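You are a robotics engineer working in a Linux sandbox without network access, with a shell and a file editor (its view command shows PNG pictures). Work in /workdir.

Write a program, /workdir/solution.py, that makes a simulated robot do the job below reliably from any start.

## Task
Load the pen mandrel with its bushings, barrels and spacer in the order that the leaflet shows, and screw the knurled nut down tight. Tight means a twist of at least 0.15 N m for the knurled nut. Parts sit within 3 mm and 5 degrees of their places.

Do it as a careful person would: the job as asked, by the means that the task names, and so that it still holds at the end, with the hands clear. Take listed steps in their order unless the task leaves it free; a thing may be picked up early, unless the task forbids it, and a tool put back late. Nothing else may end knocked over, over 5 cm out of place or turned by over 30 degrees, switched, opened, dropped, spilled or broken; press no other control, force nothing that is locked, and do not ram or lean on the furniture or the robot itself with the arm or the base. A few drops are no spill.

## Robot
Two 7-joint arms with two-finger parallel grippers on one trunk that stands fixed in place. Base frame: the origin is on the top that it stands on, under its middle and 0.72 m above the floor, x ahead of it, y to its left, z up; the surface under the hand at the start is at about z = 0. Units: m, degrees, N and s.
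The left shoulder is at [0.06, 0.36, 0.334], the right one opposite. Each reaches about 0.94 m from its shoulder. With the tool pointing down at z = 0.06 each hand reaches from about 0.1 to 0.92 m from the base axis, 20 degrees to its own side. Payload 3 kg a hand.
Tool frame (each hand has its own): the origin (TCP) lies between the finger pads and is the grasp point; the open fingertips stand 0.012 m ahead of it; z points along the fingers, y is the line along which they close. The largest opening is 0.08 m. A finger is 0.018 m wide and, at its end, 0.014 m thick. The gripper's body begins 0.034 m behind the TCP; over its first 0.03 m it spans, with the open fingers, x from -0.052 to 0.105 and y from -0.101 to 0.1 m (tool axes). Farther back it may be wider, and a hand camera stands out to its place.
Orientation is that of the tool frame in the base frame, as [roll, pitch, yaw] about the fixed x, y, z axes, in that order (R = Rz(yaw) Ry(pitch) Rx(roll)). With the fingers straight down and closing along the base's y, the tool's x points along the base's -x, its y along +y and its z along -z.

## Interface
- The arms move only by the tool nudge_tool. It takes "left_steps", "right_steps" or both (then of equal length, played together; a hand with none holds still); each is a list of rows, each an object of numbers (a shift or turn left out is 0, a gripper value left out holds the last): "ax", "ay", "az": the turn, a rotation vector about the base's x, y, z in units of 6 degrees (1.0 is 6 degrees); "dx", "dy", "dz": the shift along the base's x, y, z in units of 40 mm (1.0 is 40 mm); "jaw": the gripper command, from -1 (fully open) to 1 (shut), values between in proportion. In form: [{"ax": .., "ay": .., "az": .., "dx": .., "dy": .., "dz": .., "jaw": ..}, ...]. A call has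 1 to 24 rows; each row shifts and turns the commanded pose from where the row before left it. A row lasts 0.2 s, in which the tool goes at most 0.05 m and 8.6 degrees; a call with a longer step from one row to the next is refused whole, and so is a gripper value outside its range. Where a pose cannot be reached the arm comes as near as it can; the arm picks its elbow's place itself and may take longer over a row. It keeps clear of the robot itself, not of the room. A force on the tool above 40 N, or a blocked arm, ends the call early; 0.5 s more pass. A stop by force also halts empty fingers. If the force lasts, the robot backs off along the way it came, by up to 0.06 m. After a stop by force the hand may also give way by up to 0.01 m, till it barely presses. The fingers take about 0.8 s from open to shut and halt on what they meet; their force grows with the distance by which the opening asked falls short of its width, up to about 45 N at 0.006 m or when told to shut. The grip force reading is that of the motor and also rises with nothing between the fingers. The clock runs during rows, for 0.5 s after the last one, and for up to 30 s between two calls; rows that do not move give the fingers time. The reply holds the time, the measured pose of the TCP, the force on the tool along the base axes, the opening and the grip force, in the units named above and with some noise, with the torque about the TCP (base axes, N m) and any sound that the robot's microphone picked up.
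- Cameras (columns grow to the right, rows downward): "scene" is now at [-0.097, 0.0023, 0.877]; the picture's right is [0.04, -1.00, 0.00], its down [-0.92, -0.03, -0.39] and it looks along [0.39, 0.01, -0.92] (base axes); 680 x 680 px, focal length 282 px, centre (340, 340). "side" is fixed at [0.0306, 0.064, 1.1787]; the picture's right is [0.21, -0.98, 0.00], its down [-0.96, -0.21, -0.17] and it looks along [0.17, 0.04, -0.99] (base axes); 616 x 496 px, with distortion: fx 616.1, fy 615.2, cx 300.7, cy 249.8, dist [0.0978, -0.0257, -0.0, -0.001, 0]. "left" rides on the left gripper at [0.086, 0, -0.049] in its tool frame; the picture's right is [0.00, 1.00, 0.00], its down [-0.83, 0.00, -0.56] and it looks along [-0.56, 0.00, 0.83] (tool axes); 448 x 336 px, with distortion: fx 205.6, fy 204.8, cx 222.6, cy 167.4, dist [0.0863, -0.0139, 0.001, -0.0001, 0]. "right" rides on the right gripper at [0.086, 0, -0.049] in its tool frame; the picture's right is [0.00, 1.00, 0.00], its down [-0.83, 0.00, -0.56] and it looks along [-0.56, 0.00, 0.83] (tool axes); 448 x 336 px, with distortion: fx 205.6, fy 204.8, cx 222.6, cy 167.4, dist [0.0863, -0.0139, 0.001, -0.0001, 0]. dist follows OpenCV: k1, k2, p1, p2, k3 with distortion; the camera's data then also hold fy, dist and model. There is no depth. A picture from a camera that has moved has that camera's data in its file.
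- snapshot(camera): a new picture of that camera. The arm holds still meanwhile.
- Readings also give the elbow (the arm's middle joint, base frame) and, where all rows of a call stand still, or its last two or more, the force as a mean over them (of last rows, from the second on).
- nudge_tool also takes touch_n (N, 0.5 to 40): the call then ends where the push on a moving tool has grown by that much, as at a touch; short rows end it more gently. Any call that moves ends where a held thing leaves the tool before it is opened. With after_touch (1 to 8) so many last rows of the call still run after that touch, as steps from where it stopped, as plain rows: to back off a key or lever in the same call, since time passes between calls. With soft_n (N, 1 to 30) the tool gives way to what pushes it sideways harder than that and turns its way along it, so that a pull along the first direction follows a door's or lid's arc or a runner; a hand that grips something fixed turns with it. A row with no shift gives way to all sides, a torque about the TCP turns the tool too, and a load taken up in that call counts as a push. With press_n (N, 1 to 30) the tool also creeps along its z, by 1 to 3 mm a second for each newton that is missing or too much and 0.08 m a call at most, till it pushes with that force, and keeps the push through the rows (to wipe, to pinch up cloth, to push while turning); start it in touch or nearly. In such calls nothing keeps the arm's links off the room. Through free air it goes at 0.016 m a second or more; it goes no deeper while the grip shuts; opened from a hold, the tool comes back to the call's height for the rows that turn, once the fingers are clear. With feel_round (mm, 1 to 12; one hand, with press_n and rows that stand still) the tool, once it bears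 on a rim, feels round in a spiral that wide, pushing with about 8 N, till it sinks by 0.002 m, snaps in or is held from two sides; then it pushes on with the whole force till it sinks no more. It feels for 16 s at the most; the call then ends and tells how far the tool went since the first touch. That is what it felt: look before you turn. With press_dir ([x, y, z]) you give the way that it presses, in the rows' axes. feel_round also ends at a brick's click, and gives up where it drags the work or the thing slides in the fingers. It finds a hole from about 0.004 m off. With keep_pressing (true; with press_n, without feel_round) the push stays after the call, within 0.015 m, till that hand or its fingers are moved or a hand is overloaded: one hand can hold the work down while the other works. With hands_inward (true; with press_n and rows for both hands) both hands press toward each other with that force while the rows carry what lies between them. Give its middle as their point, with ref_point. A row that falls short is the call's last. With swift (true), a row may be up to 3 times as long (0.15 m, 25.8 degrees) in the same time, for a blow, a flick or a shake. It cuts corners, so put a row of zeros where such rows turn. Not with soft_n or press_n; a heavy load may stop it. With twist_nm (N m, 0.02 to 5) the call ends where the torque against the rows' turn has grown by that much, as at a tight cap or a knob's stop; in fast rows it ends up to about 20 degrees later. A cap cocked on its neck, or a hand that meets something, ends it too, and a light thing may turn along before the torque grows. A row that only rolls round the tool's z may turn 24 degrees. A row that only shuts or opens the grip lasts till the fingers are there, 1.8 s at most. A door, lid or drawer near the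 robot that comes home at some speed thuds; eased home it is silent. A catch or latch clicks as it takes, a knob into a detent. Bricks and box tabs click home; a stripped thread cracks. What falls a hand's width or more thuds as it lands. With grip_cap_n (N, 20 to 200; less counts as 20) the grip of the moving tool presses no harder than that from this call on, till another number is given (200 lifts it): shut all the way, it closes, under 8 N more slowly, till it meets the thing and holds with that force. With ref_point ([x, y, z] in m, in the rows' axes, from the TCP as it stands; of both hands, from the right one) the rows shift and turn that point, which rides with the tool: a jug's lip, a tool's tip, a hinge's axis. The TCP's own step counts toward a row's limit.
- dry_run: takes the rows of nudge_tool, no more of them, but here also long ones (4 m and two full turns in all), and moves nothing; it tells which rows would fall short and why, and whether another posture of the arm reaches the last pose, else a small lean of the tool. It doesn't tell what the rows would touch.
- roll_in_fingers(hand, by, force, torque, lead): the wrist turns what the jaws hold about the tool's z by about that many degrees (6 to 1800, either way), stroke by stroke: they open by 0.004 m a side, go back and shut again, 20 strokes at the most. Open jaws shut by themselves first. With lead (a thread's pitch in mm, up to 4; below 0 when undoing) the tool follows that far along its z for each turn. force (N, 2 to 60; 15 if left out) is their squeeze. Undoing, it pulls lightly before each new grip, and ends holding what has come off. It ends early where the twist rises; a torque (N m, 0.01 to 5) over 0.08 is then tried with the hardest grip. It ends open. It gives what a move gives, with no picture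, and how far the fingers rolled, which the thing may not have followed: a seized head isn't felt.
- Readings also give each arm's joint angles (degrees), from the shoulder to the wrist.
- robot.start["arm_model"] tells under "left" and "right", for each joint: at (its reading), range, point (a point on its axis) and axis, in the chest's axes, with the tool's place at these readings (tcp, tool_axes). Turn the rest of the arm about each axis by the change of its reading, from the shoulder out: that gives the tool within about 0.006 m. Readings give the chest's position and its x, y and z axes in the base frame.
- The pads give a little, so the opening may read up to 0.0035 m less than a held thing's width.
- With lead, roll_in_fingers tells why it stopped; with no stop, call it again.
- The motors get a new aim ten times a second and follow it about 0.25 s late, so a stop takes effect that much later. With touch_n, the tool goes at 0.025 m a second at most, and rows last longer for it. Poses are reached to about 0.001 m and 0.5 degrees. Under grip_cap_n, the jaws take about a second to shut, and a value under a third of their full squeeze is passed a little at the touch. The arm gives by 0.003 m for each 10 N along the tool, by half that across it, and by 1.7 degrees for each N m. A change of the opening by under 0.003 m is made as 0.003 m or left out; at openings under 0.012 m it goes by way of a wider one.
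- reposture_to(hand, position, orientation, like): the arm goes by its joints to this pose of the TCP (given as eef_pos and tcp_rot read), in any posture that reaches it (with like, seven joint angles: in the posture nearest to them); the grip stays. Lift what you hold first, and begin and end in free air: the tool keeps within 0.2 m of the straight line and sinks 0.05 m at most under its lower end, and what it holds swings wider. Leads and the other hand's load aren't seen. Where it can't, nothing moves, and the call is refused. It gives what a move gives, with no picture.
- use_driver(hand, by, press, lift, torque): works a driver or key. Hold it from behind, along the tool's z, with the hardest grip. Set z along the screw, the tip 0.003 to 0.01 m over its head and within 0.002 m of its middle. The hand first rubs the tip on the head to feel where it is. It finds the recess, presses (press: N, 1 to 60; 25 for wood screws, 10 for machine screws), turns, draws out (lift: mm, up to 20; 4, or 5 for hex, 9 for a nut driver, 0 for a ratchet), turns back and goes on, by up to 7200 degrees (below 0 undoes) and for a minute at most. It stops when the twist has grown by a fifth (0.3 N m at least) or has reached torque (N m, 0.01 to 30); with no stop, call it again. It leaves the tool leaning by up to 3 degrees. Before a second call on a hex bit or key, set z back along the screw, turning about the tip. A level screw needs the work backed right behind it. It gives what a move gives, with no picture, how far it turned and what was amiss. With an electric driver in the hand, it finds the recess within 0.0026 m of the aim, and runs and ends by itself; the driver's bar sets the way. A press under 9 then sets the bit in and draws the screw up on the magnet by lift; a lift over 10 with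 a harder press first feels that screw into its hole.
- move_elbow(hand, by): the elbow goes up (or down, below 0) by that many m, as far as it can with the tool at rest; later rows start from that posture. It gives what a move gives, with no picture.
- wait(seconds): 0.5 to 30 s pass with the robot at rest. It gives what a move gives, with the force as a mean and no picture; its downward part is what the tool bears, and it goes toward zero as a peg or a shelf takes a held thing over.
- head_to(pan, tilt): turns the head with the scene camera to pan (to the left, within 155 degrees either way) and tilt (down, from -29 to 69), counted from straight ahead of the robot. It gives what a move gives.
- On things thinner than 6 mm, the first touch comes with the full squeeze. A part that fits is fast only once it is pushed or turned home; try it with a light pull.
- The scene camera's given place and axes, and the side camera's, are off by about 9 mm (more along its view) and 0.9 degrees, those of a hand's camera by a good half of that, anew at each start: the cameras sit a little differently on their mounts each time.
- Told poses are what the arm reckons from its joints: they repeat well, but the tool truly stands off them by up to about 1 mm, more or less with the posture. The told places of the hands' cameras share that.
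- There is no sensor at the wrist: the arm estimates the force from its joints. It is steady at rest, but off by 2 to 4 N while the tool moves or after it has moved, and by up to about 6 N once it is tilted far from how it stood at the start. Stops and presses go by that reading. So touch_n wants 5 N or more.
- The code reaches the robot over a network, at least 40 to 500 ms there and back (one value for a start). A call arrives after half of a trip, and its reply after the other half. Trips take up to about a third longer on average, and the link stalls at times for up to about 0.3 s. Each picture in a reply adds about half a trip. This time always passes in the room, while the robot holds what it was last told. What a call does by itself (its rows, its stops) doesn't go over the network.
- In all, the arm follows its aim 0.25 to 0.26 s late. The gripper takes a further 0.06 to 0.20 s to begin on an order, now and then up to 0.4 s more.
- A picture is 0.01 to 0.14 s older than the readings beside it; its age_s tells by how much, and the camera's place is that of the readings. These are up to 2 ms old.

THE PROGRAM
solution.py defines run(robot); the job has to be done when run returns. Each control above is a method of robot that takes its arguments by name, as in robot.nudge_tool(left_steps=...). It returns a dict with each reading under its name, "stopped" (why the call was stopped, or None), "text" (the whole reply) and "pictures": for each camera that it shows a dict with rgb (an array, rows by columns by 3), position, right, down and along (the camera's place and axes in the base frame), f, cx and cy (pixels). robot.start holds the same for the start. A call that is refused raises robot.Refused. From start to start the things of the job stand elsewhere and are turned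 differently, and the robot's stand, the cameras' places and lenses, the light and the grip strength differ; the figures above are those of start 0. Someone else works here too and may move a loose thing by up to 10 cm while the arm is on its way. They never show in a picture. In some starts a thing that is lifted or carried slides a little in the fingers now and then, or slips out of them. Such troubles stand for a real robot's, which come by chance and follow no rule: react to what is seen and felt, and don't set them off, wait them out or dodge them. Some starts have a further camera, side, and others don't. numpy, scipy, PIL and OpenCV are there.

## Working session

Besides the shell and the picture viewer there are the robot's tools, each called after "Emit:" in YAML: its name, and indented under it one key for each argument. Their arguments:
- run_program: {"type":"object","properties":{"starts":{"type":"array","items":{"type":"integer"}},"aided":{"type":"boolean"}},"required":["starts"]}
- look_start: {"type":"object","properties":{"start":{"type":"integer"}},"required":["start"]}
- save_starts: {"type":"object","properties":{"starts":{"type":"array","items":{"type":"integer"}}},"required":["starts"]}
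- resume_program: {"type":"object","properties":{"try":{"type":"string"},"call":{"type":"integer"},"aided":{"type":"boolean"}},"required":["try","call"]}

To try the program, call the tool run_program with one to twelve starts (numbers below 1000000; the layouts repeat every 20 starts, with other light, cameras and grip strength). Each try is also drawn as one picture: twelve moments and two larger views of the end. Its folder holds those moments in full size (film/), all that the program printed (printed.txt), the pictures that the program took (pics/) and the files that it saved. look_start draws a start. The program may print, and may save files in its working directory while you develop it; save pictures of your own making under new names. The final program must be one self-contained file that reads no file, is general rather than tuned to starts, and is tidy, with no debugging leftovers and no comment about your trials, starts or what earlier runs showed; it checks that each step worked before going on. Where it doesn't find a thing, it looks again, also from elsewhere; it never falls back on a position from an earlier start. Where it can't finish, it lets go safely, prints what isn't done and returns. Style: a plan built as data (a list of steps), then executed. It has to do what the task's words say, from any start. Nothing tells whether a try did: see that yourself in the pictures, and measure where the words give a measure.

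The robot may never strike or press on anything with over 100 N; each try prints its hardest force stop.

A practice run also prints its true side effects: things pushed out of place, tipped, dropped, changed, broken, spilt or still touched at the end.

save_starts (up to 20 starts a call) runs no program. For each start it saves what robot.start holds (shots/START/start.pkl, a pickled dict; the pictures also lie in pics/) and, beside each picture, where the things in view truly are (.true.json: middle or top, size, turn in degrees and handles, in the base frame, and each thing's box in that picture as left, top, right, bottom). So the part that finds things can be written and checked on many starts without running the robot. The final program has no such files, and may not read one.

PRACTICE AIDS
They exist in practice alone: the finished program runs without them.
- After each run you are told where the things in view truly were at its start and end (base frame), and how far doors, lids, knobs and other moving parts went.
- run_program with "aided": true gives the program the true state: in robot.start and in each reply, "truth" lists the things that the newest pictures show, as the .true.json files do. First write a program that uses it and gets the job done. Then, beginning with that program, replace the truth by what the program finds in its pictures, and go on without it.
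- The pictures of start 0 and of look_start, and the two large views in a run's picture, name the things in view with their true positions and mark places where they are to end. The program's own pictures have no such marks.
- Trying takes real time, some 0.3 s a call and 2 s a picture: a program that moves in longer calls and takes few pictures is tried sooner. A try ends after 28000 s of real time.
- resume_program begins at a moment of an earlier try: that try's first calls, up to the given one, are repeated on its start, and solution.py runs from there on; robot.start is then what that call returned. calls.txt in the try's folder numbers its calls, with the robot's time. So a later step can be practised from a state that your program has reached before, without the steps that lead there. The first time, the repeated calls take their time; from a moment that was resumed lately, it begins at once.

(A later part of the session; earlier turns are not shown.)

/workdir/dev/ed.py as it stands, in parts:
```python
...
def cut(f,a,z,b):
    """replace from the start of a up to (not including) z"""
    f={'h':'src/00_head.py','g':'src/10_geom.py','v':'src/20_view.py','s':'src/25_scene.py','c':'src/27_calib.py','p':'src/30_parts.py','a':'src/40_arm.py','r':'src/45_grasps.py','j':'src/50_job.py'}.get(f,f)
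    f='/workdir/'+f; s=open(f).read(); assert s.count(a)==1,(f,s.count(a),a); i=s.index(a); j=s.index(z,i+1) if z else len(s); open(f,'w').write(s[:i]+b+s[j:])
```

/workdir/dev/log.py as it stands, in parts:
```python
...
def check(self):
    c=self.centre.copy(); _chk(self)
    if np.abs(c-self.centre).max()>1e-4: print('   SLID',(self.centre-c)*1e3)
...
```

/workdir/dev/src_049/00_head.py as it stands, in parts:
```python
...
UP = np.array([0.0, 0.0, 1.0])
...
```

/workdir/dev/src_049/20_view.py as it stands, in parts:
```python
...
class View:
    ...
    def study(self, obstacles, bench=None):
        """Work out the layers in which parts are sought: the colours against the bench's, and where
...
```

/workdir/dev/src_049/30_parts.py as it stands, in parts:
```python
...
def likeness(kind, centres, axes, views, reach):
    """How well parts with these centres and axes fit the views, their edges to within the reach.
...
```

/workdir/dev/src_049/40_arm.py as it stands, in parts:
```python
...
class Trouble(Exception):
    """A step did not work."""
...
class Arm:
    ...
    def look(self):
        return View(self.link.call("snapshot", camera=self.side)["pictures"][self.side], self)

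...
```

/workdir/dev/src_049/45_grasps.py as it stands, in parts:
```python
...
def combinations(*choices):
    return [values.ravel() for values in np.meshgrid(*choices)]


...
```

```bash
cd /workdir; sed -n 1,340p src/50_job.py
```

```text
# ------------------------------------------------------------------------------------------
# The job
# ------------------------------------------------------------------------------------------

ORDER = (STEEL, WALNUT, BRASS, MAPLE, STEEL, SPACER, NUT)       # as the leaflet shows it
LOWEST_AT_ROD = 0.160                                           # lower down, the rod meets the palm
NEAR_LOOKS = ((0.15, 0.0), (0.35, 0.0), (0.35, 0.25), (0.18, 0.20))     # on the left, and mirrored
FAR_LOOKS = ((0.30, 0.45), (0.52, 0.42), (0.52, 0.20), (0.0, 0.16), (0.30, 0.65), (0.08, 0.58))
NUT_START = ROD_TOP - 0.002                                     # where the nut meets the thread
NUT_GRIP = 0.195                                                # the pads cover the nut all its way down
STROKE = -35.0 * np.arange(1, 8)                                # the stops of one stroke on the nut
PINCH_OPENING = 0.07                                            # the fingers pass the barrels at this opening
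BARREL_DRAG = 2.0                                               # how far the nut turns the barrels as it tightens
TIGHT = 0.15                                                    # N m
OUTLINE_CONTRAST = 0.13                                         # a part shows more, the bare rod less
PECKS = [(0, 0)] + [(radius * np.cos(angle), radius * np.sin(angle)) for radius, count in ((0.0013, 6), (0.0026, 12))
                    for angle in np.arange(count) * 2 * np.pi / count]


class Job:
    def __init__(self, robot):
        self.link = Link(robot)
        self.arms = [Arm(self.link, "left"), Arm(self.link, "right")]
        self.loader = None      # the arm that works at the rod
        self.at_rod = False     # whether a part has been brought over the rod and may be on it
        self.foot = None        # [x, y, yaw] of the mandrel
        self.leaflet = None     # [x, y, yaw] of the leaflet's lower edge
        self.parts = []         # the loose parts
        self.loaded = []        # the kinds on the rod, from below
        self.held = None        # the part in the fingers
        self.thread_left = 0.0  # how far the nut may still be from its seat
        self.views = []         # the views from which the cameras were calibrated
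        self.aimed = None       # the arm and the pose of the reach under way
        self.failed = []        # the reaches that did not work
        self.mirages = []       # the places where a part was sighted but the fingers found none
        self.troubled = False   # whether the last attempt at a step has failed

    # -- getting about ---------------------------------------------------------------------

    @property
    def rod(self):
        return self.foot * [1, 1, 0]

    @property
    def seat(self):
        return COLLAR_TOP + sum(kind.height for kind in self.loaded)

    @property
    def bench_grid(self):
        """Where parts are sought; the mandrel stands in the middle of the bench's width."""
        return grid([0.27, self.rod[1]], [0.40, BENCH_WIDTH / 2 - 0.02], 0.002, 0.01)

    def other(self, arm):
        return self.arms[arm is self.arms[0]]

    def mandrel(self, loaded):
        """The foot, the rod and the parts on it, as obstacles."""
        axes, seat = turn(UP, self.foot[2]), COLLAR_TOP
        shapes = [box(self.rod + FOOT[2] / 2 * UP, FOOT, axes),
                  capsule(self.rod, self.rod + (COLLAR_TOP - 0.008) * UP, 0.009),
                  capsule(self.rod, self.rod + (ROD_TOP - 0.003) * UP, 0.004)]
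        for kind in loaded:
            shapes.append(box(self.rod + (seat + kind.height / 2) * UP, [kind.width, kind.width, kind.height], axes))
            seat += kind.height
        return shapes

    def room(self, arm):
        """What this arm must keep clear of, but for the mandrel and the parts; the other arm is parked."""
        other = self.other(arm)
        return (CAMERA_POST + WALL_AND_SHELF + beside_bench(self.rod[1]) + arm.chain.stand() + other.chain.stand()
                + other.chain.body(other.parked) + [leaflet_obstacle(self.leaflet)])

    def obstacles(self, arm, but=None, loaded=None):
        parts = [part.obstacle for part in self.parts if part is not but]
        return self.room(arm) + self.mandrel(loaded or self.loaded) + parts

    def plan(self, arm, poses, merits, opening, obstacles, detour=True, least=LEAST_CLEARANCE):
        """The best reach of an arm to one of these poses, directly or by a detour."""
        twist = np.abs(poses[:, 3] - arm.facing(poses))
        merits = merits - 0.01 * twist
        for failed_arm, pose in self.failed:
            merits = merits - 12 * (failed_arm is arm) * (np.abs(poses - pose) < [0.02, 0.02, 0.02, 25, 15]).all(1)
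        usable = np.flatnonzero(twist < 205)
        poses, obstacles = poses[usable], obstacles + self.arms[0].chain.keep_out() + self.arms[1].chain.keep_out()
        hovers, room = ways_down(poses, gripper_spheres(opening, arm.chain.mirror), obstacles, least)
        task = poses, hovers, room, merits[usable], opening, obstacles, least
        reaches = find_reaches(arm.chain, arm.joints, arm.pose, *task)[:1]
        if detour and not (reaches and reaches[0].merit > -10):
            reaches += [replace(reach, merit=reach.merit - 3, detour=True)
                        for reach in find_reaches(arm.chain, arm.midway_posture, arm.midway, *task)]
        best = max(reaches, key=lambda reach: reach.merit, default=None)
        return best and replace(best, choice=usable[best.choice])

    def go(self, arm, reach):
        """Bring an arm to a reach's hover pose, with the other arm out of the way."""
        self.park(self.other(arm))
        if reach.detour:
            self.withdraw(arm, arm.midway, arm.midway_posture)
        self.aimed = arm, reach.pose
        arm.travel(reach.hover, reach.posture)
        if np.abs(arm.joints - reach.posture).max() > 15:
            raise Trouble(f"the {arm.side} arm did not take the planned posture")

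    def check_way(self, arm, way, obstacles, least=0.0):
        if arm.gaps_along(way, obstacles).min() < least:
            raise Trouble(f"the {arm.side} hand's way is not free")

    def rise(self, arm):
        """Bring a hand up from wherever it has stopped: straight off the rod, else by the freest slant.
        Where the robot holds it back from itself, it gives way towards the open."""
        for _ in range(4):
            pose = arm.pose
            if np.linalg.norm((pose[:3] - self.rod)[:2]) < 0.03 and pose[2] < TRAVEL_HEIGHT - 0.015:
                goals = [hover_over(pose)]
            else:
                way = (arm.midway - pose) * [1, 1, 0, 0, 0]
                goals = hovers_over(pose) + arm.held_back * way * 0.03 / max(np.linalg.norm(way), 0.03)
            obstacles = self.obstacles(arm)
            if not arm.try_move(max(goals, key=lambda goal: np.minimum(arm.gaps_along([goal], obstacles), 0.01).sum())):
                return
        raise Trouble(f"the {arm.side} hand is stuck")

    def withdraw(self, arm, pose, posture):
        """Bring an arm to a pose in the open, if need be by the way that it came."""
        while arm.trail and not self.plan(arm, pose[None], 0, arm.opening, self.obstacles(arm), detour=False):
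            arm.retrace()
        arm.travel(pose, posture)

    def park(self, arm):
        if arm.trail:
            self.withdraw(arm, arm.parking, arm.parked)
            arm.trail.clear()

    def park_both(self):
        for arm in self.arms:
            arm.travel(arm.parking, arm.parked)
            arm.trail.clear()

    # -- finding things --------------------------------------------------------------------

    def find_mandrel(self):
        for pan, tilt in ((0, 65), (20, 60), (-20, 60)):
            self.link.call("head_to", pan=pan, tilt=tilt)
            view = View(self.link.call("snapshot", camera="scene")["pictures"]["scene"])
            self.foot, self.leaflet = find_foot(view), find_leaflet([view])
            if self.foot is not None and self.leaflet is not None:
                self.loader = min(self.arms, key=lambda arm: arm.strain(self.rod))
                return
        raise Trouble("the mandrel or the leaflet is not to be seen")

    def calibrate(self):
        """See the foot from several sides with each hand; this gives the cameras' mounts and the rod's place."""
        self.views = []
        for arm in (self.other(self.loader), self.loader):
            facing, views = arm.facing(self.rod), []
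            for side, opening in ((-110, 0.08), (-20, 0.05), (70, 0.03), (160, 0.05)):
                poses = np.array([[*(self.rod + heading(facing) * out)[:2], TRAVEL_HEIGHT, facing + side + off, tilt]
                                  for out in (0, 0.04, 0.08) for off in range(-30, 31, 10) for tilt in (0, 10)])
                merits = (-100 * np.linalg.norm(poses[:, :2] - self.rod[:2], axis=1)
                          - 0.1 * np.abs(poses[:, 3] - facing - side) - 0.2 * poses[:, 4])
                reach = self.plan(arm, poses, merits, 0.08, grown(self.obstacles(arm), 0.015))
                if reach:
                    self.go(arm, reach)
                    arm.set_opening(opening)
                    views.append(arm.look())
            self.fit_mount(arm, views)
            views += self.scan(arm, NEAR_LOOKS)
            self.fit_mount(arm, views)
            self.views += [(arm, view) for view in views]

    def fit_mount(self, arm, views):
        """Fit an arm's camera to its views, and take the places of the foot and the leaflet from them."""
        fit = fit_camera(views, self.foot) if views else None
        if fit is None:
            raise Trouble(f"the {arm.side} hand's camera does not show the mandrel's foot well")
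        arm.mount, self.foot = fit
        views = [view.remount(arm.mount) for view in views] + [view for _, view in self.views]
        leaflet = find_leaflet(views, self.leaflet, (0.006, 0.008, 2), (8, 13, 5))
        self.leaflet = self.leaflet if leaflet is None else leaflet

    def study(self, arm, view):
        arm.bench = view.study(self.room(arm) + self.mandrel(self.loaded), arm.bench).bench
        return view

    def look(self, arm):
        return self.study(arm, arm.look())

    def scan(self, arm, points):
        """Views of these points on the bench, mirrored to the arm's side, as far as it can give them."""
        views, limits = [], self.rod[1] + np.array([-0.4, 0.4]) * BENCH_WIDTH
        for x, y in points:
            poses = np.array([[x, np.clip(y * arm.chain.mirror, *limits), 0, yaw, tilt]
                              for yaw in range(-240, 241, 30) for tilt in (30, 20, 10, 0)])
            camera, along = tool_axes(poses) @ arm.camera_place, tool_axes(poses) @ arm.camera_axes[:, 2]
            poses[:, :3] += along * ((TRAVEL_HEIGHT + camera[:, 2:]) / along[:, 2:]) - camera
            reach = self.plan(arm, poses, 0.1 * poses[:, 4], 0.08, self.obstacles(arm))
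            if reach:
                self.go(arm, reach)
                arm.set_opening(0.08)
                views.append(self.look(arm))
        return views

    def missing(self):
        """The kinds of the loose parts whose places are not known."""
        return list((Counter(ORDER[len(self.loaded):]) - Counter(part.kind for part in self.parts)).elements())

    def update(self, views):
        """Bring the list of loose parts up to date with these views."""
        self.parts = find_parts(views, self.bench_grid, ORDER[len(self.loaded):], self.parts)

    def look_closer(self, sightings):
        """Seek what is missing close beside the known parts, and on the mandrel's foot."""
        mandrel, foot_grid = self.mandrel(self.loaded), grid(self.rod, FOOT[:2] / 2, 0.002, FOOT[2] + 0.01)
        for points, masked in ((self.bench_grid, mandrel), (foot_grid, mandrel[1:])):
            if self.missing():
                for arm, view in sightings:
                    view.study(self.room(arm) + masked + [part.obstacle for part in self.parts], arm.bench)
                self.parts += [part for part in find_parts([view for _, view in sightings], points, self.missing(), [])
                               if part.score > SURE_SCORE or distance(part.centre, self.mirages) > 0]
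        for arm, view in sightings:
            self.study(arm, view)

    def find_all(self):
        self.update([self.study(arm, view) for arm, view in self.views])
        self.look_closer(self.views)
        self.seek(lambda: not self.missing())

    def seek(self, found):
        """Look over the bench, ever farther afield, till what is sought is found."""
        sightings = []
        first = self.aimed[0] if self.aimed else self.loader
        second = self.other(first)
        for arm, points in ((first, NEAR_LOOKS), (second, NEAR_LOOKS), (second, FAR_LOOKS), (first, FAR_LOOKS)):
            if found():
                return
            sightings += [(arm, view) for view in self.scan(arm, points)]
            self.update([view for _, view in sightings])
            self.look_closer(sightings)
        if not found():
            raise Lost(f"not to be seen: {', '.join(kind.name for kind in self.missing())}")

    def inspect(self, part):
        """Look at a part afresh, with each hand."""
        x, y = part.centre[:2]
        views = [view for arm in self.arms for view in self.scan(arm, [(x, y * arm.chain.mirror)])]
        self.parts.remove(part)
        self.update(views)

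    def follow(self, part, views):
        """The part as these views show it, if the last of them shows that it is still there."""
        self.update(views if fit_part(part, views[-1:], 0.006).score > LEAST_SCORE else views[-1:])
        for seen in self.parts:
            if seen.kind is part.kind and seen.lean == part.lean and np.linalg.norm(seen.centre - part.centre) < 0.007:
                if part.lean != 90 or abs(wrap(seen.yaw - part.yaw, 360 if part.kind.hub else 180)) < 30:
                    return seen
        raise Trouble(f"the {part.kind.name} is not as it was last seen")

    # -- handling parts --------------------------------------------------------------------

    def best_take(self, part, for_rod, loaded=None, least=LEAST_CLEARANCE):
        """The best way for either hand to take a part, if there is one; the rod is loaded as it is or as told."""
        best = None
        for grasps in grasps_on(part):
            for arm in (self.loader, self.other(self.loader)):
                fit = grasps.for_rod & for_rod & (arm is self.loader)
                merits = grasps.merits - 12 * (for_rod & ~fit) - 3 * (arm is not self.loader)
                if best is None or best.reach.merit < merits.max():
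                    obstacles = self.obstacles(arm, part, loaded)
                    reach = self.plan(arm, grasps.poses, merits, grasps.opening, obstacles, least=least)
                    if reach and (best is None or reach.merit > best.reach.merit):
                        best = Take(part, arm, reach, grasps.span, grasps.opening,
                                    grasps.tilts[reach.choice], fit[reach.choice])
            if best and best.reach.merit > -16 - 10 * for_rod:
                break
        return best

    def pick(self, take):
        """Take a part, looking at it on the way down, and lift it."""
        part, arm, reach, opening = take.part, take.arm, take.reach, take.opening
        self.go(arm, reach)
        arm.set_opening(opening)
        pose, views = reach.pose.copy(), []
        for gap in (0.09, 0.035, 0):
            views.append(self.look(arm))
            seen = self.follow(part, views)
            pose[:2] += (seen.centre - part.centre)[:2]
            pose[3] += wrap(seen.yaw - part.yaw, 90) if part.kind.square or part.lean == 90 else 0
            part = seen
            halt = reach.above(pose, max(2 * part.centre[2] - part.floor - pose[2], 0) + gap) if gap else pose
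            self.check_way(arm, [halt, pose], self.obstacles(arm, part), min(reach.clearance - LEAST_CLEARANCE, 0))
            arm.move(halt, pace=None if gap else 0.01, touch_n=12)
        arm.set_opening(0)
        self.parts.remove(part)
        if abs(arm.opening - take.span + 0.001) > (0.008 if part.lean == 90 and not take.for_rod else 0.002):
            if arm.opening < 0.003:
                self.mirages.append(part.obstacle)
            arm.set_opening(opening)
            raise Trouble(f"what the fingers shut on is not the {part.kind.name}")
        self.held, arm.pace = Hold(arm, part), CARRYING_PACE
        arm.move(reach.above(pose, TRAVEL_HEIGHT - pose[2]))

    def free_spots(self, arm):
        """Places on the bench with much room round them, from which the loading hand can take a part."""
        spots = grid([0.29, self.rod[1] / 2], [0.16, 0.3], 0.02).reshape(-1, 3)
        tall = self.room(self.loader) + self.mandrel(ORDER)
        gap = np.min([distance(spots + height * UP, tall) for height in (0.02, 0.06, 0.11, 0.2)], axis=0)
        gap = np.minimum(gap, distance(spots + 0.01 * UP, [part.obstacle for part in self.parts]) * 1.8)
        merit = np.minimum(gap, 0.13) - 0.05 * np.linalg.norm(spots - self.rod, axis=1)
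        for worker in {arm, self.loader}:
            merit -= np.maximum(worker.strain(spots) - 0.08, 0) + 0.02 * worker.strain(spots)
        chosen = []
        for _ in range(20):
            spot = spots[merit.argmax()]
            merit[np.linalg.norm(spots - spot, axis=1) < 0.045] = -np.inf
            poses = np.array([[*spot[:2], lowest_tcp(0), yaw, 0] for yaw in range(-240, 241, 20)])
            reach = self.plan(self.loader, poses, 0, 0.04, self.obstacles(self.loader, loaded=ORDER))
            chosen += [spot] if reach and reach.merit > -8 else []
            if len(chosen) == 4:
                break
        return chosen

    def choose_spot(self, tilt):
        """A free spot for what the hand holds and the reach to it, at this tilt or else at a smaller one.
        A part that will not stand upright there has to lie so that it is good to take again."""
        hold, arm = self.held, self.held.arm
        spots, yaws = self.free_spots(arm), np.arange(-330, 331, 15.0)
        poses = np.reshape([hold.resting(spot, yaw, tilt) for spot in spots for yaw in yaws], (-1, 5))
        merits, choices = -3.0 * np.repeat(np.arange(len(spots)), len(yaws)), []
        for _ in range(5):
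            reach = self.plan(arm, poses, merits, hold.span + FINGER_ROOM, grown(self.obstacles(arm), 0.005))
            if reach is None:
                break
            part = hold.let_fall(reach.pose)
            again = self.best_take(part, False) if part.lean else None
            merit = reach.merit + (again.reach.merit if again else -100)
            choices.append((merit, spots[reach.choice // len(yaws)], reach))
            if not part.lean or (again and again.reach.merit > -27):
                break
```

```bash
cd /workdir; sed -n 341,680p src/50_job.py
```

```text
            merits = merits - 30 * (np.abs(wrap(poses[:, 3] - reach.pose[3])) < 35)
        if not choices and abs(tilt) > 15:
            return self.choose_spot(tilt - 8 * np.sign(tilt))
        if not choices:
            raise Trouble(f"there is no free spot for the {hold.kind.name}")
        return max(choices, key=lambda choice: choice[0])[1:]

    def put_down(self, tilt):
        """Put what the hand holds on a free spot, with the tool at this tilt."""
        hold, arm = self.held, self.held.arm
        spot, reach = self.choose_spot(tilt)
        self.go(arm, reach)
        arm.move(reach.above(reach.pose, 0.08))
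        arm.move(reach.above(reach.pose, 0.035), touch_n=12)
        hold.check()
        pose = hold.resting(spot, *reach.pose[3:])
        arm.try_move(pose, pace=0.005, touch_n=8)
        self.let_go()
        self.parts.append(hold.let_fall(pose))
        arm.move(reach.above(pose, 0.06), pace=0.02)
        views = [self.look(arm)]
        arm.move(reach.hover)
        self.update(views + [self.look(arm)])

    def let_go(self):
        self.held.arm.set_opening(self.held.span + FINGER_ROOM)
        self.held.arm.pace, self.held = EMPTY_PACE, None

    def make_room(self):
        """Move parts away from the rod that would be hard to take once it is loaded."""
        for kind in KINDS:
            stack = ORDER[:len(ORDER) - 1 - ORDER[::-1].index(kind)]
            near = [part for part in self.parts
                    if part.kind is kind and np.linalg.norm((part.centre - self.rod)[:2]) < 0.11]
            for part in near[:1] if len(near) < 2 else near[1:]:
                later = self.best_take(part, False, stack)
                if later is None or later.reach.merit < -16:
                    now = self.best_take(part, False)
                    if now and (later is None or now.reach.merit > later.reach.merit + 4):
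                        self.pick(now)
                        self.put_down(now.tilt)

    def next_take(self, kind):
        """How to take a part of this kind; else how to move one that is in its way; else how to squeeze in."""
        parts = [part for part in self.parts if part.kind is kind]
        neighbours = [other for other in self.parts if other not in parts
                      and any(np.linalg.norm(other.centre - part.centre) < 0.13 for part in parts)]
        for choices, least in ((parts, LEAST_CLEARANCE), (neighbours, LEAST_CLEARANCE), (parts, -0.001)):
            takes = [self.best_take(part, part in parts, least=least) for part in choices]
            if any(takes):
                return max(filter(None, takes), key=lambda take: take.reach.merit)
        self.inspect(parts[0])
        raise Trouble(f"neither hand reaches the {kind.name}")

    def fetch(self, kind):
        """Bring a part of this kind over the rod, upright in the loading hand."""
        for _ in range(5):
            self.seek(lambda: any(part.kind is kind for part in self.parts))
            take = self.next_take(kind)
            self.pick(take)
            if take.for_rod and self.carry_to_rod(take.tilt):
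                return
            self.put_down(take.tilt)
        raise Trouble(f"the {kind.name} could not be brought within reach")

    # -- at the rod ------------------------------------------------------------------------

    def reach_for_rod(self, yaw_step, tilt=0, centre=(0, 0, 0)):
        """A reach that brings this point of the loading tool on to the rod, if there is one."""
        arm, yaws = self.loader, self.foot[2] + BARREL_DRAG + np.arange(-360, 361, yaw_step)
        poses = np.array([[*self.rod[:2], LOWEST_AT_ROD, yaw, tilt] for yaw in yaws])
        poses[:, :2] -= (tool_axes(poses) @ centre)[:, :2]
        return self.plan(arm, poses, -0.03 * np.abs(yaws - arm.facing(self.rod)), 0.04, self.room(arm))

    def carry_to_rod(self, tilt):
        """Carry the held part over the rod, a barrel square with the foot; tells whether there was a way."""
        self.held.check()
        reach = self.reach_for_rod(90 if self.held.kind.square else 15, tilt, self.held.centre)
        if reach:
            self.at_rod = True
            self.go(self.loader, reach)
            self.held.check()
        return bool(reach)

    def aim_at_rod(self, target):
        """Bring the held part's lower end just over the rod's top; coming from above takes up the joints' play."""
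        for _ in range(4):
            miss = (target - self.held.tip) * [1, 1, 0]
            drop = self.held.tip[2] - (ROD_TOP + 0.004)
            if np.linalg.norm(miss) < 0.0003 and abs(drop) < 0.0015:
                break
            lift = max(0.010 - drop, 0.0)
            stopped = self.loader.shift([lift * UP] + [miss / 2] * 2 + [-(lift + drop) / 4 * UP] * 4, touch_n=12)
            if stopped:
                raise Trouble(f"the {self.held.kind.name} did not get over the rod: {stopped}")

    def thread_on(self):
        """Feel the held part on to the rod."""
        for offset in PECKS:
            self.aim_at_rod(self.rod + turn(UP, self.loader.pose[3])[:, :2] @ offset)
            self.loader.sink(0.018, pace=0.002, touch_n=10)
            if self.held.tip[2] < ROD_TOP - 0.011:
                return
            self.held.check()
        raise Trouble(f"the {self.held.kind.name} does not go on to the rod")

    def is_on_rod(self, kind, height):
        """Look from the side, and in doubt from other sides, whether a part sits on the rod at this height."""
        arm, contrasts = self.loader, []
        yaws = arm.facing(self.rod) + np.arange(-195, 196, 15)
        level = max(height + kind.height / 2 + 0.05, 0.11)
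        poses = np.array([[*(self.rod - 0.08 * heading(yaw))[:2], level, yaw, 0] for yaw in yaws])
        merits = -0.03 * np.abs(yaws - yaws.mean())
        for _ in range(3):
            reach = self.plan(arm, poses, merits, 0.08, self.obstacles(arm, loaded=self.loaded + [kind]))
            if reach is None:
                raise Trouble("there is no room to look at the rod")
            merits = merits - 20 * (np.abs(wrap(yaws - reach.pose[3])) < 40)
            self.go(arm, reach)
            arm.set_opening(0.08)
            arm.move(reach.pose)
            contrasts.append(outline_on_rod(self.look(arm), kind, self.rod + height * UP))
            arm.move(reach.hover)
            if abs(np.mean(contrasts) - OUTLINE_CONTRAST) > 0.05:
                break
        return np.mean(contrasts) > OUTLINE_CONTRAST

    def load(self, kind):
        """Put a part on the rod, unless it has slid on to it already, and see that it has gone down to its seat."""
        arm = self.loader
        if not (self.at_rod and self.is_on_rod(kind, self.seat)):
            self.at_rod = False
            self.fetch(kind)
            self.thread_on()
            arm.sink(min(self.held.tip[2] - self.seat - 0.001, arm.position[2] - LOWEST_AT_ROD), pace=0.005, touch_n=12)
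            self.let_go()
            arm.sink(arm.position[2] - TRAVEL_HEIGHT, pace=0.03)
            if not self.is_on_rod(kind, self.seat):
                raise Trouble(f"the {kind.name} is not in its seat")
        self.loaded.append(kind)
        self.at_rod = False

    def square_up(self, kind):
        """Pinch the barrel that was loaded last from the side, so that it stands square with the foot."""
        yaws, tilts = combinations(self.foot[2] + BARREL_DRAG + np.arange(-360, 361, 90), np.arange(50, 91, 5))
        poses = np.c_[np.tile(self.rod + (self.seat - 0.010) * UP, (len(yaws), 1)), yaws, tilts]
        reaches = {arm: self.plan(arm, poses, -0.1 * tilts - 3 * (arm is not self.loader), PINCH_OPENING,
                                  grown(self.obstacles(arm), 0.008)) for arm in self.arms}
        arm = max(filter(reaches.get, self.arms), key=lambda arm: reaches[arm].merit, default=None)
        if arm is None:
            raise Trouble("there is no room beside the rod")
        reach = reaches[arm]
        self.go(arm, reach)
        arm.set_opening(PINCH_OPENING)
        self.check_way(arm, [reach.pose], self.obstacles(arm))
        arm.move(reach.pose, pace=0.01, touch_n=15)
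        arm.set_opening(0)
        width = arm.opening
        arm.set_opening(PINCH_OPENING)
        arm.move(reach.hover, pace=0.02)
        if abs(width - kind.width) > 0.002:
            raise Trouble(f"the {kind.name} did not lie flat between the fingers")

    # -- the nut ---------------------------------------------------------------------------

    def wind_back(self, height):
        """Turn the loading hand back over the rod, till a stroke lies in the middle of its wrist's range."""
        arm = self.loader
        sense = np.sign(arm.chain.forward(arm.joints)[3][6, 2])
        yaw = arm.pose[3] + sense * (arm.chain.limits[6].mean() - arm.joints[6]) - STROKE[-1] / 2
        pose = np.r_[self.rod[:2], height, yaw, 0]
        self.check_way(arm, [pose], self.room(arm))
        arm.move(pose)

    def stroke(self):
        """Turn the gripped nut clockwise down the rod; gives the twist that was felt against it at each stop."""
        arm, twists = self.loader, []
        offset, yaw = arm.aim[0] - self.rod, arm.pose[3]
        self.check_way(arm, [arm.pose + [0, 0, 0, STROKE[-1], 0]], self.room(arm))
        for angle in STROKE:
            arm.move(np.r_[self.rod + turn(UP, angle) @ offset + PITCH * angle / 360 * UP, yaw + angle, 0])
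            twists.append(arm.twist)
        self.thread_left += PITCH * STROKE[-1] / 360
        return twists

    def start_nut(self):
        """Press the nut lightly on the rod, turn it, and try with a light pull whether the thread has caught."""
        arm, self.thread_left = self.loader, ROD_TOP - self.seat
        if self.at_rod and self.is_on_rod(NUT, NUT_START):
            return
        self.at_rod = False
        self.fetch(NUT)
        self.wind_back(TRAVEL_HEIGHT)
        self.held.check()
        self.aim_at_rod(self.rod)
        arm.sink(0.018, pace=0.002, touch_n=8)
        arm.sink(0.001)
        self.stroke()
        height = arm.position[2]
        arm.sink(-0.004)
        if self.held.lost or arm.position[2] > height + 0.0015:
            raise Trouble("the nut has not caught the thread")
        arm.sink(0.003)
        self.let_go()
        arm.sink(arm.position[2] - TRAVEL_HEIGHT, pace=0.03)

    def tighten(self):
        """Run the nut down stroke by stroke under the hardest grip, till it is tight, and see that it is home.

        A single reading of the twist is rough, so each stop is averaged over the last four strokes."""
        arm, twists, idle, felt = self.loader, [], [], 0.0
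        reach = self.reach_for_rod(15)
        if reach is None:
            raise Trouble("there is no way to the nut")
        self.go(arm, reach)
        arm.set_opening(NUT.width + FINGER_ROOM)
        self.wind_back(TRAVEL_HEIGHT)
        while self.thread_left > 0 or len(twists) < 4 or felt < TIGHT:
            if len(twists) == 18:
                raise Trouble("the nut does not get tight")
            self.wind_back(NUT_GRIP)
            idle.append(arm.twist)
            arm.set_opening(0)
            if abs(arm.opening - NUT.width + 0.001) > 0.002:
                raise Trouble("what the fingers shut on is not the nut")
            twists.append(self.stroke())
            arm.set_opening(NUT.width + FINGER_ROOM)
            idle.append(arm.twist)
            felt = np.mean(twists[-4:], axis=0).max() - np.mean(idle)
        height = nut_height(arm.look().study([], arm.bench), self.rod)
        arm.sink(arm.position[2] - TRAVEL_HEIGHT, pace=0.03)
        if height is None or not -0.005 < height - self.seat < 0.002:
            raise Trouble("the nut is not down on the spacer")
        print(f"The nut is down on the spacer and withstands a twist of {felt:.2f} N m.")
        self.loaded.append(NUT)
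        self.at_rod = False

    # -- troubles and the end --------------------------------------------------------------

    def recover(self):
        """Get the hands up and empty after a trouble, and look what has become of things."""
        arm = self.aimed[0] if self.aimed else None
        if arm is None:
            return
        self.link.call("wait", seconds=2)
        if self.held and self.held.lost:
            self.let_go()
        elif not self.held:
            self.failed.append(self.aimed)
            if arm.reading("finger_force") > 5:
                arm.set_opening(min(arm.opening + 0.014, 0.08))
        self.rise(arm)
        if self.held:
            self.put_down(arm.pose[4])
        elif arm.bench is not None:
            self.update([self.look(arm)])

    def give_up(self):
        """Let go after a step has failed for good: put down what is held, at worst right below the hand."""
        self.troubled = False
        with suppress(Exception):
            self.recover()
        with suppress(Exception):
            if self.held:
                arm = self.held.arm
                arm.sink(arm.position[2] - FINGERTIP, touch_n=8)
                self.let_go()
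                arm.sink(arm.position[2] - TRAVEL_HEIGHT)

    def clear_away(self):
        for arm in self.arms:
            self.park(arm)


@dataclass(frozen=True)
class Step:
    title: str
    action: object
    arguments: tuple = ()
    attempts: int = 4
    vital: bool = True      # whether the later steps depend on it
    always: bool = False    # whether it is taken even after a vital step has failed


def steps_to_load(kind):
    yield Step(f"load the {kind.name}", Job.load, (kind,), attempts=30)
    if kind.square:
        yield Step(f"square the {kind.name}", Job.square_up, (kind,), attempts=3, vital=False)


PLAN = [
    Step("park the arms", Job.park_both),
    Step("find the mandrel and the leaflet", Job.find_mandrel),
    Step("calibrate the hands' cameras", Job.calibrate),
    Step("find the parts", Job.find_all),
    Step("make room round the rod", Job.make_room, attempts=30),
    *[step for kind in ORDER[:-1] for step in steps_to_load(kind)],
    Step("start the nut on the thread", Job.start_nut, attempts=30),
    Step("screw the nut down tight", Job.tighten, attempts=3),
    Step("take the hands clear", Job.clear_away, always=True),
]


def carry_out(job, step):
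    """Try a step till it has worked, or three searches have been in vain; tells whether it did."""
    searches = 0
    for _ in range(step.attempts):
        try:
            if job.troubled:
                job.recover()
            step.action(job, *step.arguments)
            job.troubled = False
            return True
        except Exception as trouble:
            job.troubled = True
            print(f"Could not {step.title}: {trouble}.")
            searches += isinstance(trouble, Lost)
            if searches == 3:
                break
    return False


def run(robot):
    job, undone = Job(robot), []
    for step in PLAN:
        if any(missed.vital for missed in undone) and not step.always:
            undone.append(step)
        elif not carry_out(job, step):
            undone.append(step)
            job.give_up()
    if undone:
        print("Not done:", "; ".join(step.title for step in undone) + ".")
    else:
        print("The mandrel is loaded and the nut is tight.")
```

```bash
cd /workdir; cat dev/t63.py; echo ------; cat dev/t65.py; echo -----; cat dev/log.py; echo ----; cat dev/sum.py; cat dev/mk.sh; cat dev/ed.py
```

```text
"""score maps round the true place of held parts"""
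from data import *
from multiprocessing import Pool
DOWN=np.arange(-10,10.1,1.0); OUT=np.arange(-8,8.1,0.5)
def one(name):
    try: st,V=load_run(name)
    except Exception: return []
    res=[]; bench={}; last=None
    for v in V:
        if not v.r['held']:
            if v.side not in bench or v.n%5==0:
                try: bench[v.side]=v.study([box([0,0,-1],[.01]*3)],bench.get(v.side)).bench
                except Exception: pass
            continue
        kind=[k for k in KINDS if k.name==v.r['held']][0]
        t=[x for x in v.truth if kind.name in x['name'] and np.linalg.norm(np.array(x['centre'])-v.tcp)<.05]
        if not t or t[0]['tilt']>2 or v.opening<.01: continue
        key=tuple(np.round(v.tcp*100))
        if key==last: continue
        last=key
        v.study([],bench[v.side]); c=np.array(t[0]['centre']); y=v.tool[:,1]
        c=c-y*((c-v.tcp)@y); out=np.cross(y,UP); out/=np.linalg.norm(out)
        if out@v.tool[:,0]<0: out=-out
        axes=np.array([np.cross(y,UP),y*[1,1,0],UP]).T; axes/=np.linalg.norm(axes,axis=0)
        D,O=np.meshgrid(DOWN,OUT,indexing='ij'); C=c-np.outer(D.ravel(),UP)*1e-3+np.outer(O.ravel(),out)*1e-3
        s=likeness(kind,C,np.tile(axes,(len(C),1,1)),[v],0.0007).reshape(D.shape)
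        res.append(dict(name=name,n=v.n,kind=kind.name,tilt=np.degrees(np.arctan2(v.tool[2,0],-v.tool[2,2])),s=s))
    return res
if __name__=='__main__':
    names=[f.split('/')[-2] for f in sorted(glob.glob('/workdir/runs/0[345]*/views.pkl')) if int(f.split('/')[-2][:3])>=37]
    with Pool(4) as p: R=sum(p.map(one,names),[])
    pickle.dump(R,open('/workdir/dev/holdmaps.pkl','wb')); print(len(R))
------
import pickle,numpy as np,collections
R=pickle.load(open('holdmaps.pkl','rb'))
def est(s,tilt,slide,shift,k,m,span,gain):
    d=np.arange(9); o=np.unique(np.round(np.linspace(-0.2,1,13)*span*np.sin(np.radians(tilt))*2)/2)
    I=(10-slide+d); J=np.round(16+2*(-shift+o)).astype(int); ok=(J>=0)&(J<33); o=o[ok]; J=J[ok]
    S=s[np.ix_(I,J)]-m*1e-3*d[:,None]-k*1e-3*np.abs(o)
    stay=S[:2,np.abs(o)<.6].max()
    i,j=np.unravel_index(S.argmax(),S.shape)
    return (d[i]-slide,o[j]-shift) if S.max()>stay+gain else (-slide,-shift)
for grp,sel in (('barrel',lambda r:r['kind'][:4] in('long','shor')),):
  for tl,ts in (('-30',lambda t:t<-25),('-20',lambda t:-25<=t<-15),('mid',lambda t:-15<=t<15),('pos',lambda t:15<=t<35),('high',lambda t:t>=35)):
    Q=[r for r in R if sel(r) and ts(r['tilt'])]; print(grp,tl,len(Q))
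    for k,m,span,gain in ((0,15,0,.1),(0,15,9,.1),(15,15,9,.1),(15,15,9,.06)):
        row=[]
        for slide,shift in ((0,0),(0,1),(0,-1),(2,0),(4,0),(0,2.5),(0,4.5),(3,4)):
            e=np.array([est(r['s'],r['tilt'],slide,shift*(1 if r['tilt']>0 else -1),k,m,span,gain) for r in Q]); row.append('%.1f/%.1f/%2d%%'%(np.abs(e[:,0]).mean(),np.abs(e[:,1]).mean(),100*(np.abs(e[:,1])>1.6).mean()))
        print('  ',k,m,span,gain,' '.join(row))
-----


# ---- development wrapper -------------------------------------------------------------------
import time, pickle, sys, os
np.set_printoptions(precision=4,suppress=True,linewidth=200)
DEV=dict(views=[],n=0,t0=time.time(),out=None)
import builtins
def print(*a):
    builtins.print(*a,file=DEV['out'],flush=True)
def _things(r):
    t=r.get('truth') or []
    return t['things'] if isinstance(t,dict) else t
def _short(r):
    return ' | '.join(l for l in r['text'].split('\n') if not l.startswith(('left','right','chest','head','clock','truth')))[:500]
_call=Link.call
def call(self,control,**a):
    r=_call(self,control,**a); h=a.get('hand') or ('left' if 'left_steps' in a else 'right'); DEV['n']+=1; DEV['last']=r
    if control not in('snapshot','dry_run'):
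        f=sys._getframe(1); who=[]
        while f and len(who)<9: who.append(f.f_code.co_name); f=f.f_back
        who=[w for w in who if w in Job.__dict__][:1]
        print('  %3d'%DEV['n'],control[:4],h[0],*who,*['%s=%s'%(k,v) for k,v in a.items() if k in('touch_n','press_n','twist_nm','by')],np.round(np.array(r[h+'_eef_pos'])*1e3,1).tolist(),r[h+'_tcp_rot'],'F',r[h+'_contact_force'],'Tz',r[h+'_torque'][2],'w',r[h+'_gripper_width'],'t',r['clock'],_short(r))
    return r
Link.call=call
_look=Arm.look
def look(self):
    v=_look(self); v.truth=_things(DEV['last']); f=sys._getframe(1); job=DEV['job']
    pic=DEV['last']['pictures'][self.side]
    DEV['views'].append(dict(n=DEV['n'],who=f.f_code.co_name,side=self.side,pic={k:x for k,x in pic.items() if k!='rgb'},png=cv2.imencode('.png',pic['rgb'])[1],tcp=v.tcp,opening=v.opening,camera_place=self.camera_place,camera_axes=self.camera_axes,mount=self.mount.copy(),truth=v.truth,
        held=job.held and job.held.kind.name,loaded=[k.name for k in job.loaded],joints={a.side:a.joints for a in job.arms},foot=job.foot,leaflet=job.leaflet))
    if job.held and v.truth:
        t=[x for x in v.truth if job.held.kind.name in x['name'] and np.linalg.norm(np.array(x['centre'])-v.tcp)<.05]
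        if t: print('      HELD',t[0]['centre'],t[0]['yaw'],t[0]['tilt'],'off model mm',np.round((np.array(t[0]['centre'])-v.tcp)@v.tool*1e3-job.held.centre*1e3,1))
    return v
Arm.look=look
_init=Job.__init__
def init(self,robot): _init(self,robot); DEV['job']=self
Job.__init__=init
_plan=Job.plan
def plan(self,arm,poses,*a,**k):
    t=time.time(); r=_plan(self,arm,poses,*a,**k)
    print('      plan',arm.side,sys._getframe(1).f_code.co_name,len(poses),r and (r.pose.round(3).tolist(),'gap %.0f merit %.0f'%(r.clearance*1e3,r.merit)),'%.1fs'%(time.time()-t)); return r
Job.plan=plan
_carry=carry_out
import traceback
def _traced(f):
    def g(*a):
        try: return f(*a)
        except Trouble: raise
        except Exception: print('BUG',traceback.format_exc()); raise
    return g
Job.recover=_traced(Job.recover)
def carry_out(job,step):
    print('STEP',step.title); return _carry(job,replace(step,action=_traced(step.action)))
_update=Job.update
def update(self,views):
    _update(self,views); t=getattr(views[-1],'truth',None) if views else None; bad=[]
    for p in self.parts:
        c=[np.linalg.norm(np.array(x['centre'])-p.centre) for x in t or [] if p.kind.name in x['name']]
        if not c or min(c)>.003 or p.lean: bad.append('%s %s lean %d s %.2f%s'%(p.kind.name.split()[-2:][0],(p.centre*1e3).round().astype(int).tolist(),p.lean,p.score,' OFF %.0f'%(min(c)*1e3) if c and min(c)>.003 else '' if c else ' ?'))
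    bad=[b for b in bad if not b.endswith('?') or 'lean 0' not in b]
    if bad or self.missing(): print('      PARTS',bad,'missing',[k.name for k in self.missing()])
Job.update=update
_cw=Job.check_way
def check_way(self,arm,way,obs,least=0):
    g=arm.gaps_along(way,obs)
    if g.min()<least: print('   WAY',np.array(way),(g*1e3).round(),[(p.kind.name,p.centre) for p in self.parts])
    return _cw(self,arm,way,obs,least)
Job.check_way=check_way
_stroke=Job.stroke
def stroke(self):
    t=_stroke(self); print('   twists',np.array(t),self.loader.reading('finger_force'),self.loader.joints); return t
Job.stroke=stroke
_outline=outline_on_rod
def outline_on_rod(*a):
    r=_outline(*a); print('   outline %.2f'%r); return r
_nh=nut_height
def nut_height(*a):
    r=_nh(*a); print('   nut height',r); return r
_chk=Hold.check
def check(self):
    c=self.centre.copy(); _chk(self)
    if np.abs(c-self.centre).max()>1e-4: print('   SLID',(self.centre-c)*1e3)
Hold.check=check
_trv=Arm.travel
def travel(self,hover,posture):
    _trv(self,hover,posture)
    if np.abs(self.joints-posture).max()>6: print('   POSTURE',posture.round(),self.joints.round())
Arm.travel=travel
_run=run
def run(robot):
    DEV.update(views=[],n=0,t0=time.time(),out=open('log.txt','w'))
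    try: _run(robot)
    finally:
        pickle.dump(dict(views=DEV['views'],start={k:v for k,v in robot.start.items() if k not in('pictures',)}),open('views.pkl','wb')); print('real s',int(time.time()-DEV['t0']))
        builtins.print(open('log.txt').read().split('\n')[-3][:200])
----
import sys,re
"""sum.py run [from to] : compact listing"""
name=sys.argv[1]; lo,hi=(int(sys.argv[2]),int(sys.argv[3])) if len(sys.argv)>3 else (0,10**9); full=len(sys.argv)>4
n=0
import os
for l in open([f for f in (f'/workdir/runs/{name}/log.txt',f'/workdir/runs/{name}/printed.txt') if os.path.exists(f)][0]):
    l=l.rstrip(); m=re.match(r' +(\d+) (\w+) (\w) (\w+)',l)
    if m: n=int(m.group(1))
    if not lo<=n<=hi or not l.strip(' \t.'): continue
    if not full and (l.startswith('STEP') or 'outline' in l and float(l.split()[1])>.2 or 'held thing left' in l and not m): continue
    l=re.sub(r' F \[[^]]*\] Tz \S+','',l) if not os.environ.get('F') else l
    l=l.replace('the force on the tool changed by as much as was asked','TOUCH').replace('the held thing left the tool','SLIP').replace('did not get where it was sent','...'); l=re.sub(r'stopped in row (\d+) \(\w+ hand\):',r'row \1',l)
    l=re.sub(r' ?\|? ?stops so far: \d+(, the hardest at \d+ N)?','',l).replace('; the commanded pose is now the measured one','')
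    if m:
        tail=re.sub(r'.* t [\d.]+','',l).strip()
        if full or (tail and tail!='heard: thud' and not ('TOUCH' in tail and re.search('load|start_nut|put_down',l))): print(l[:200])
    elif 'HELD' in l:
        if full or max(abs(float(x)) for x in re.findall(r'-?[\d.]+',l.split('mm')[1]))>1.5: print(n,l.strip())
    elif 'PARTS' in l:
        if full or 'OFF' in l: print(n,l.strip()[:200])
    elif 'twists' in l and not full: pass
    elif l.strip().startswith('plan'):
        if (full and 'free_spots' not in l) or not re.search('calibrate|scan|withdraw|free_spots|is_on_rod|best_take|reach_for|choose_spot',l): print(n,l.strip()[5:].replace("'",''))
    elif not l.startswith("CHECKP"): print(n,l[:200])
#!/bin/bash
cd /workdir; cat src/*.py "$@" > solution.py && python -c "import solution" && python -m pyflakes solution.py 2>/dev/null | head
def sub(f,a,b):
    f={'h':'src/00_head.py','g':'src/10_geom.py','v':'src/20_view.py','s':'src/25_scene.py','c':'src/27_calib.py','p':'src/30_parts.py','a':'src/40_arm.py','r':'src/45_grasps.py','j':'src/50_job.py'}.get(f,f)
    f='/workdir/'+f; s=open(f).read(); assert s.count(a)==1,(f,s.count(a),a); open(f,'w').write(s.replace(a,b))
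def cut(f,a,z,b):
    """replace from the start of a up to (not including) z"""
    f={'h':'src/00_head.py','g':'src/10_geom.py','v':'src/20_view.py','s':'src/25_scene.py','c':'src/27_calib.py','p':'src/30_parts.py','a':'src/40_arm.py','r':'src/45_grasps.py','j':'src/50_job.py'}.get(f,f)
    f='/workdir/'+f; s=open(f).read(); assert s.count(a)==1,(f,s.count(a),a); i=s.index(a); j=s.index(z,i+1) if z else len(s); open(f,'w').write(s[:i]+b+s[j:])
```

```bash
cd /workdir/dev; python - <<'E'
from ed import *
cut('r','    def check(self):',None,'''    def check(self):
        """Feel whether the part is still there, and look how far it has slid down in the fingers.
        A barrel in a tilted hand may also sit farther out, the way the fingers point."""
        if self.lost:
            raise Trouble(f"the {self.kind.name} has slipped out")
        view = self.arm.look().study([], self.arm.bench)
        slides, shifts = combinations(np.arange(9) * 0.001, np.arange(-2, 11) * 0.0009 if self.kind.square else (0,))
        shifts = np.outer(shifts, view.tool[:, 2] * [1, 1, 0])
        centres, aside = view.tcp + view.tool @ self.centre + shifts - np.outer(slides, UP), np.hypot(*shifts.T[:2])
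        axes = np.tile(view.tool @ self.axes, (len(centres), 1, 1))
        scores = likeness(self.kind, centres, axes, [view], 0.0007) - 15 * (slides + aside)
        if scores.max() > scores[(slides < 0.0015) & (aside < 0.0006)].max() + 0.1:
            self.centre = (centres[scores.argmax()] - view.tcp) @ view.tool
''')
E
cd /workdir; dev/mk.sh dev/log.py; awk 'length>120' src/*.py; cat src/40_arm.py
```

```text
# ------------------------------------------------------------------------------------------
# The arms
# ------------------------------------------------------------------------------------------

EMPTY_PACE, CARRYING_PACE = 0.04, 0.022     # metres a row


class Trouble(Exception):
    """A step did not work."""


class Lost(Trouble):
    """A search of the whole bench has not found a part."""


class Link:
    """The line to the robot; it keeps the newest readings."""

    def __init__(self, robot):
        self.robot, self.readings = robot, robot.start

    def call(self, control, **arguments):
        try:
            reply = getattr(self.robot, control)(**arguments)
        except self.robot.Refused as refusal:
            raise Trouble(f"{control} was refused: {refusal}") from refusal
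        if "left_eef_pos" in reply:
            self.readings = reply
        return reply


def rows_along(positions, attitudes):
    """Rows for nudge_tool that lead from the first place and attitude through the others, and the
    attitude at their end. The robot drops very small steps, so they are whole tenths of a mm and a degree."""
    rows, reached = [], Rotation.from_matrix(attitudes[0])
    for shift, attitude in zip(np.diff(positions.round(4), axis=0), Rotation.from_matrix(attitudes[1:])):
        step = (attitude * reached.inv()).as_rotvec(degrees=True).round(1)
        reached = Rotation.from_rotvec(step, degrees=True) * reached
        rows.append(dict(zip(("dx", "dy", "dz", "ax", "ay", "az"), np.r_[shift / 0.04, step / 6].tolist())))
    return rows, reached.as_matrix()


class Arm:
    def __init__(self, link, side):
        self.link, self.side = link, side
        start = link.readings
        self.chain = Chain(start["arm_model"][side], np.array(start["chest position"]))
        self.camera_place = (start["pictures"][side]["position"] - self.position) @ self.axes
        self.camera_axes = self.axes.T @ camera_axes(start["pictures"][side])
        self.mount = np.zeros(6)        # how the camera truly sits off its told place
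        self.bench = None               # the bench's colour in its camera
        self.last_yaw = 0.0             # keeps count of whole turns
        self.aim = self.position, self.axes
        self.pace = EMPTY_PACE
        self.trail = []                 # the way back to the parking place
        self.held_back = False          # whether its last move fell short
        mirror = self.chain.mirror
        self.parking = np.array([0.38, 0.50 * mirror, 0.38, 24 * mirror, 0])
        self.parked = np.array([-24, -38, 0, 147, 0, 71, 0], float)
        self.midway = np.array([0.33, 0.05 * mirror, TRAVEL_HEIGHT, -49 * mirror, 0])    # where detours lead
        way = between(self.parking, self.midway, np.linspace(0, 1, 12), self.chain.shoulder)
        self.midway_posture = self.chain.track(self.parked, way)[0][-1]

    def reading(self, name):
        return np.array(self.link.readings[f"{self.side}_{name}"], float)

    @property
    def position(self):
        return self.reading("eef_pos")

    @property
    def axes(self):
        return Rotation.from_euler("xyz", self.reading("tcp_rot"), degrees=True).as_matrix()

    @property
    def joints(self):
        return self.reading("joint angles")

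    @property
    def opening(self):
        return float(self.reading("gripper_width"))

    @property
    def twist(self):
        """The torque on the tool about the upright, anticlockwise from above."""
        return self.reading("torque")[2]

    @property
    def pose(self):
        return self.as_pose(self.position, self.axes)

    def as_pose(self, position, axes):
        x, y, z = axes.T
        yaw = self.last_yaw + wrap(np.degrees(np.arctan2(-y[0], y[1])) - self.last_yaw)
        return np.r_[position, yaw, np.degrees(np.arctan2(x[2], -z[2]))]

    def facing(self, points):
        """The heading from the shoulder to these points."""
        outward = points[..., :2] - self.chain.shoulder[:2]
        return np.degrees(np.arctan2(outward[..., 1], outward[..., 0]))

    def strain(self, points):
        """How far these points lie off the distance from the shoulder at which the arm works best."""
        return np.abs(np.linalg.norm(points[..., :2] - self.chain.shoulder[:2], axis=-1) - 0.47)

    def gaps_along(self, way, obstacles):
        """The arm's clearance all along a way that leads straight from here through these poses."""
        poses = [between(start, goal, np.linspace(0, 1, 17)[1:]) for start, goal in zip([self.pose, *way], way)]
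        postures = self.chain.track(self.joints, np.concatenate(poses))[0]
        return clearance(*self.chain.spheres(postures, self.opening), obstacles)

    def look(self):
        return View(self.link.call("snapshot", camera=self.side)["pictures"][self.side], self)

    def control(self, name, **arguments):
        """A control that moves this arm by itself."""
        reply = self.link.call(name, hand=self.side, **arguments)
        self.aim = self.position, self.axes
        return reply

    def play(self, positions, attitudes, **options):
        """Lead the tool through places and attitudes, a row each; tells why it was stopped, if it was."""
        for first in range(0, len(positions), 22):
            places, axes = positions[first:first + 22], attitudes[first:first + 22]
            rows, reached = rows_along(np.vstack([self.aim[0], places]), np.concatenate([self.aim[1][None], axes]))
            stopped = self.link.call("nudge_tool", **{f"{self.side}_steps": rows + [{}]}, **options)["stopped"]
            self.last_yaw = self.pose[3]
            askew = np.degrees(Rotation.from_matrix(self.axes @ reached.T).magnitude())
            self.held_back = not stopped and (np.linalg.norm(self.position - places[-1]) > 0.006 or askew > 3)
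            if stopped or self.held_back:
                self.aim = self.position, self.axes
                return stopped or "it fell short"
            self.aim = places[-1], reached
        return None

    def try_move(self, goal, pivot=None, pace=None, **options):
        start, pace = self.as_pose(*self.aim), pace or self.pace
        fine = between(start, goal, np.linspace(0, 1, 21), pivot)
        length = np.linalg.norm(np.diff(fine[:, :3], axis=0), axis=1).max() * 20
        count = int(max(length / pace, np.linalg.norm(fine[-1, 3:] - fine[0, 3:]) / 7)) + 1
        poses = between(start, goal, np.arange(1, count + 1) / count, pivot)
        return self.play(poses[:, :3], tool_axes(poses), **options)

    def move(self, goal, pivot=None, pace=None, **options):
        stopped = self.try_move(goal, pivot, pace, **options)
        if stopped:
            raise Trouble(f"the {self.side} hand did not get where it was sent: {stopped}")

    def shift(self, steps, **options):
        """Shift the tool from its aim by these steps, a row each."""
        return self.play(self.aim[0] + np.cumsum(steps, axis=0), np.tile(self.aim[1], (len(steps), 1, 1)), **options)

    def sink(self, by, pace=0.01, **options):
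        """Straight down, or up for a value below 0."""
        count, line = int(abs(by) / pace) + 1, self.aim[0][:2]
        stopped = self.shift([-by / count * UP] * count, **options)
        if stopped and "touch_n" in options:        # a touch leaves the aim on the line
            self.aim = np.r_[line, self.aim[0][2]], self.aim[1]
        return stopped

    def set_opening(self, opening):
        rows = [{"jaw": float(1 - opening / 0.04)}]
        for _ in range(3):
            if not self.link.call("nudge_tool", **{f"{self.side}_steps": rows})["stopped"]:
                return
            self.aim = self.position, self.axes

    def swivel(self, posture):
        """Change the posture in small steps, so that the tool hardly stirs."""
        start, (position, axes) = self.joints, self.aim
        place = dict(position=position.tolist(),
                     orientation=Rotation.from_matrix(axes).as_euler("xyz", degrees=True).tolist())
        count = int(np.ceil((np.abs(posture - start).max() - 4) / 25))
        for step in range(1, count + 1):
            like = start + (posture - start) * step / count
            self.held_back = True
            stopped = self.control("reposture_to", like=like.tolist(), **place)["stopped"]
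            if stopped:
                raise Trouble(f"the {self.side} arm could not change its posture: {stopped}")
            self.aim, self.held_back = (position, axes), False

    def travel(self, hover, posture):
        """Across to a hover pose, swinging round the shoulder, and into a posture."""
        self.trail.append([self.pose, self.joints, None])
        self.move(hover, self.chain.shoulder)
        if np.linalg.norm(self.position - hover[:3]) > 0.002:
            self.aim = self.position, self.axes
        self.trail[-1][2] = self.joints
        self.swivel(posture)

    def retrace(self):
        """Undo the last travel."""
        pose, posture, arrival = self.trail[-1]
        if arrival is not None:
            with suppress(Trouble):
                self.swivel(arrival)
        self.move(pose, self.chain.shoulder)
        self.trail.pop()
        self.swivel(posture)
```

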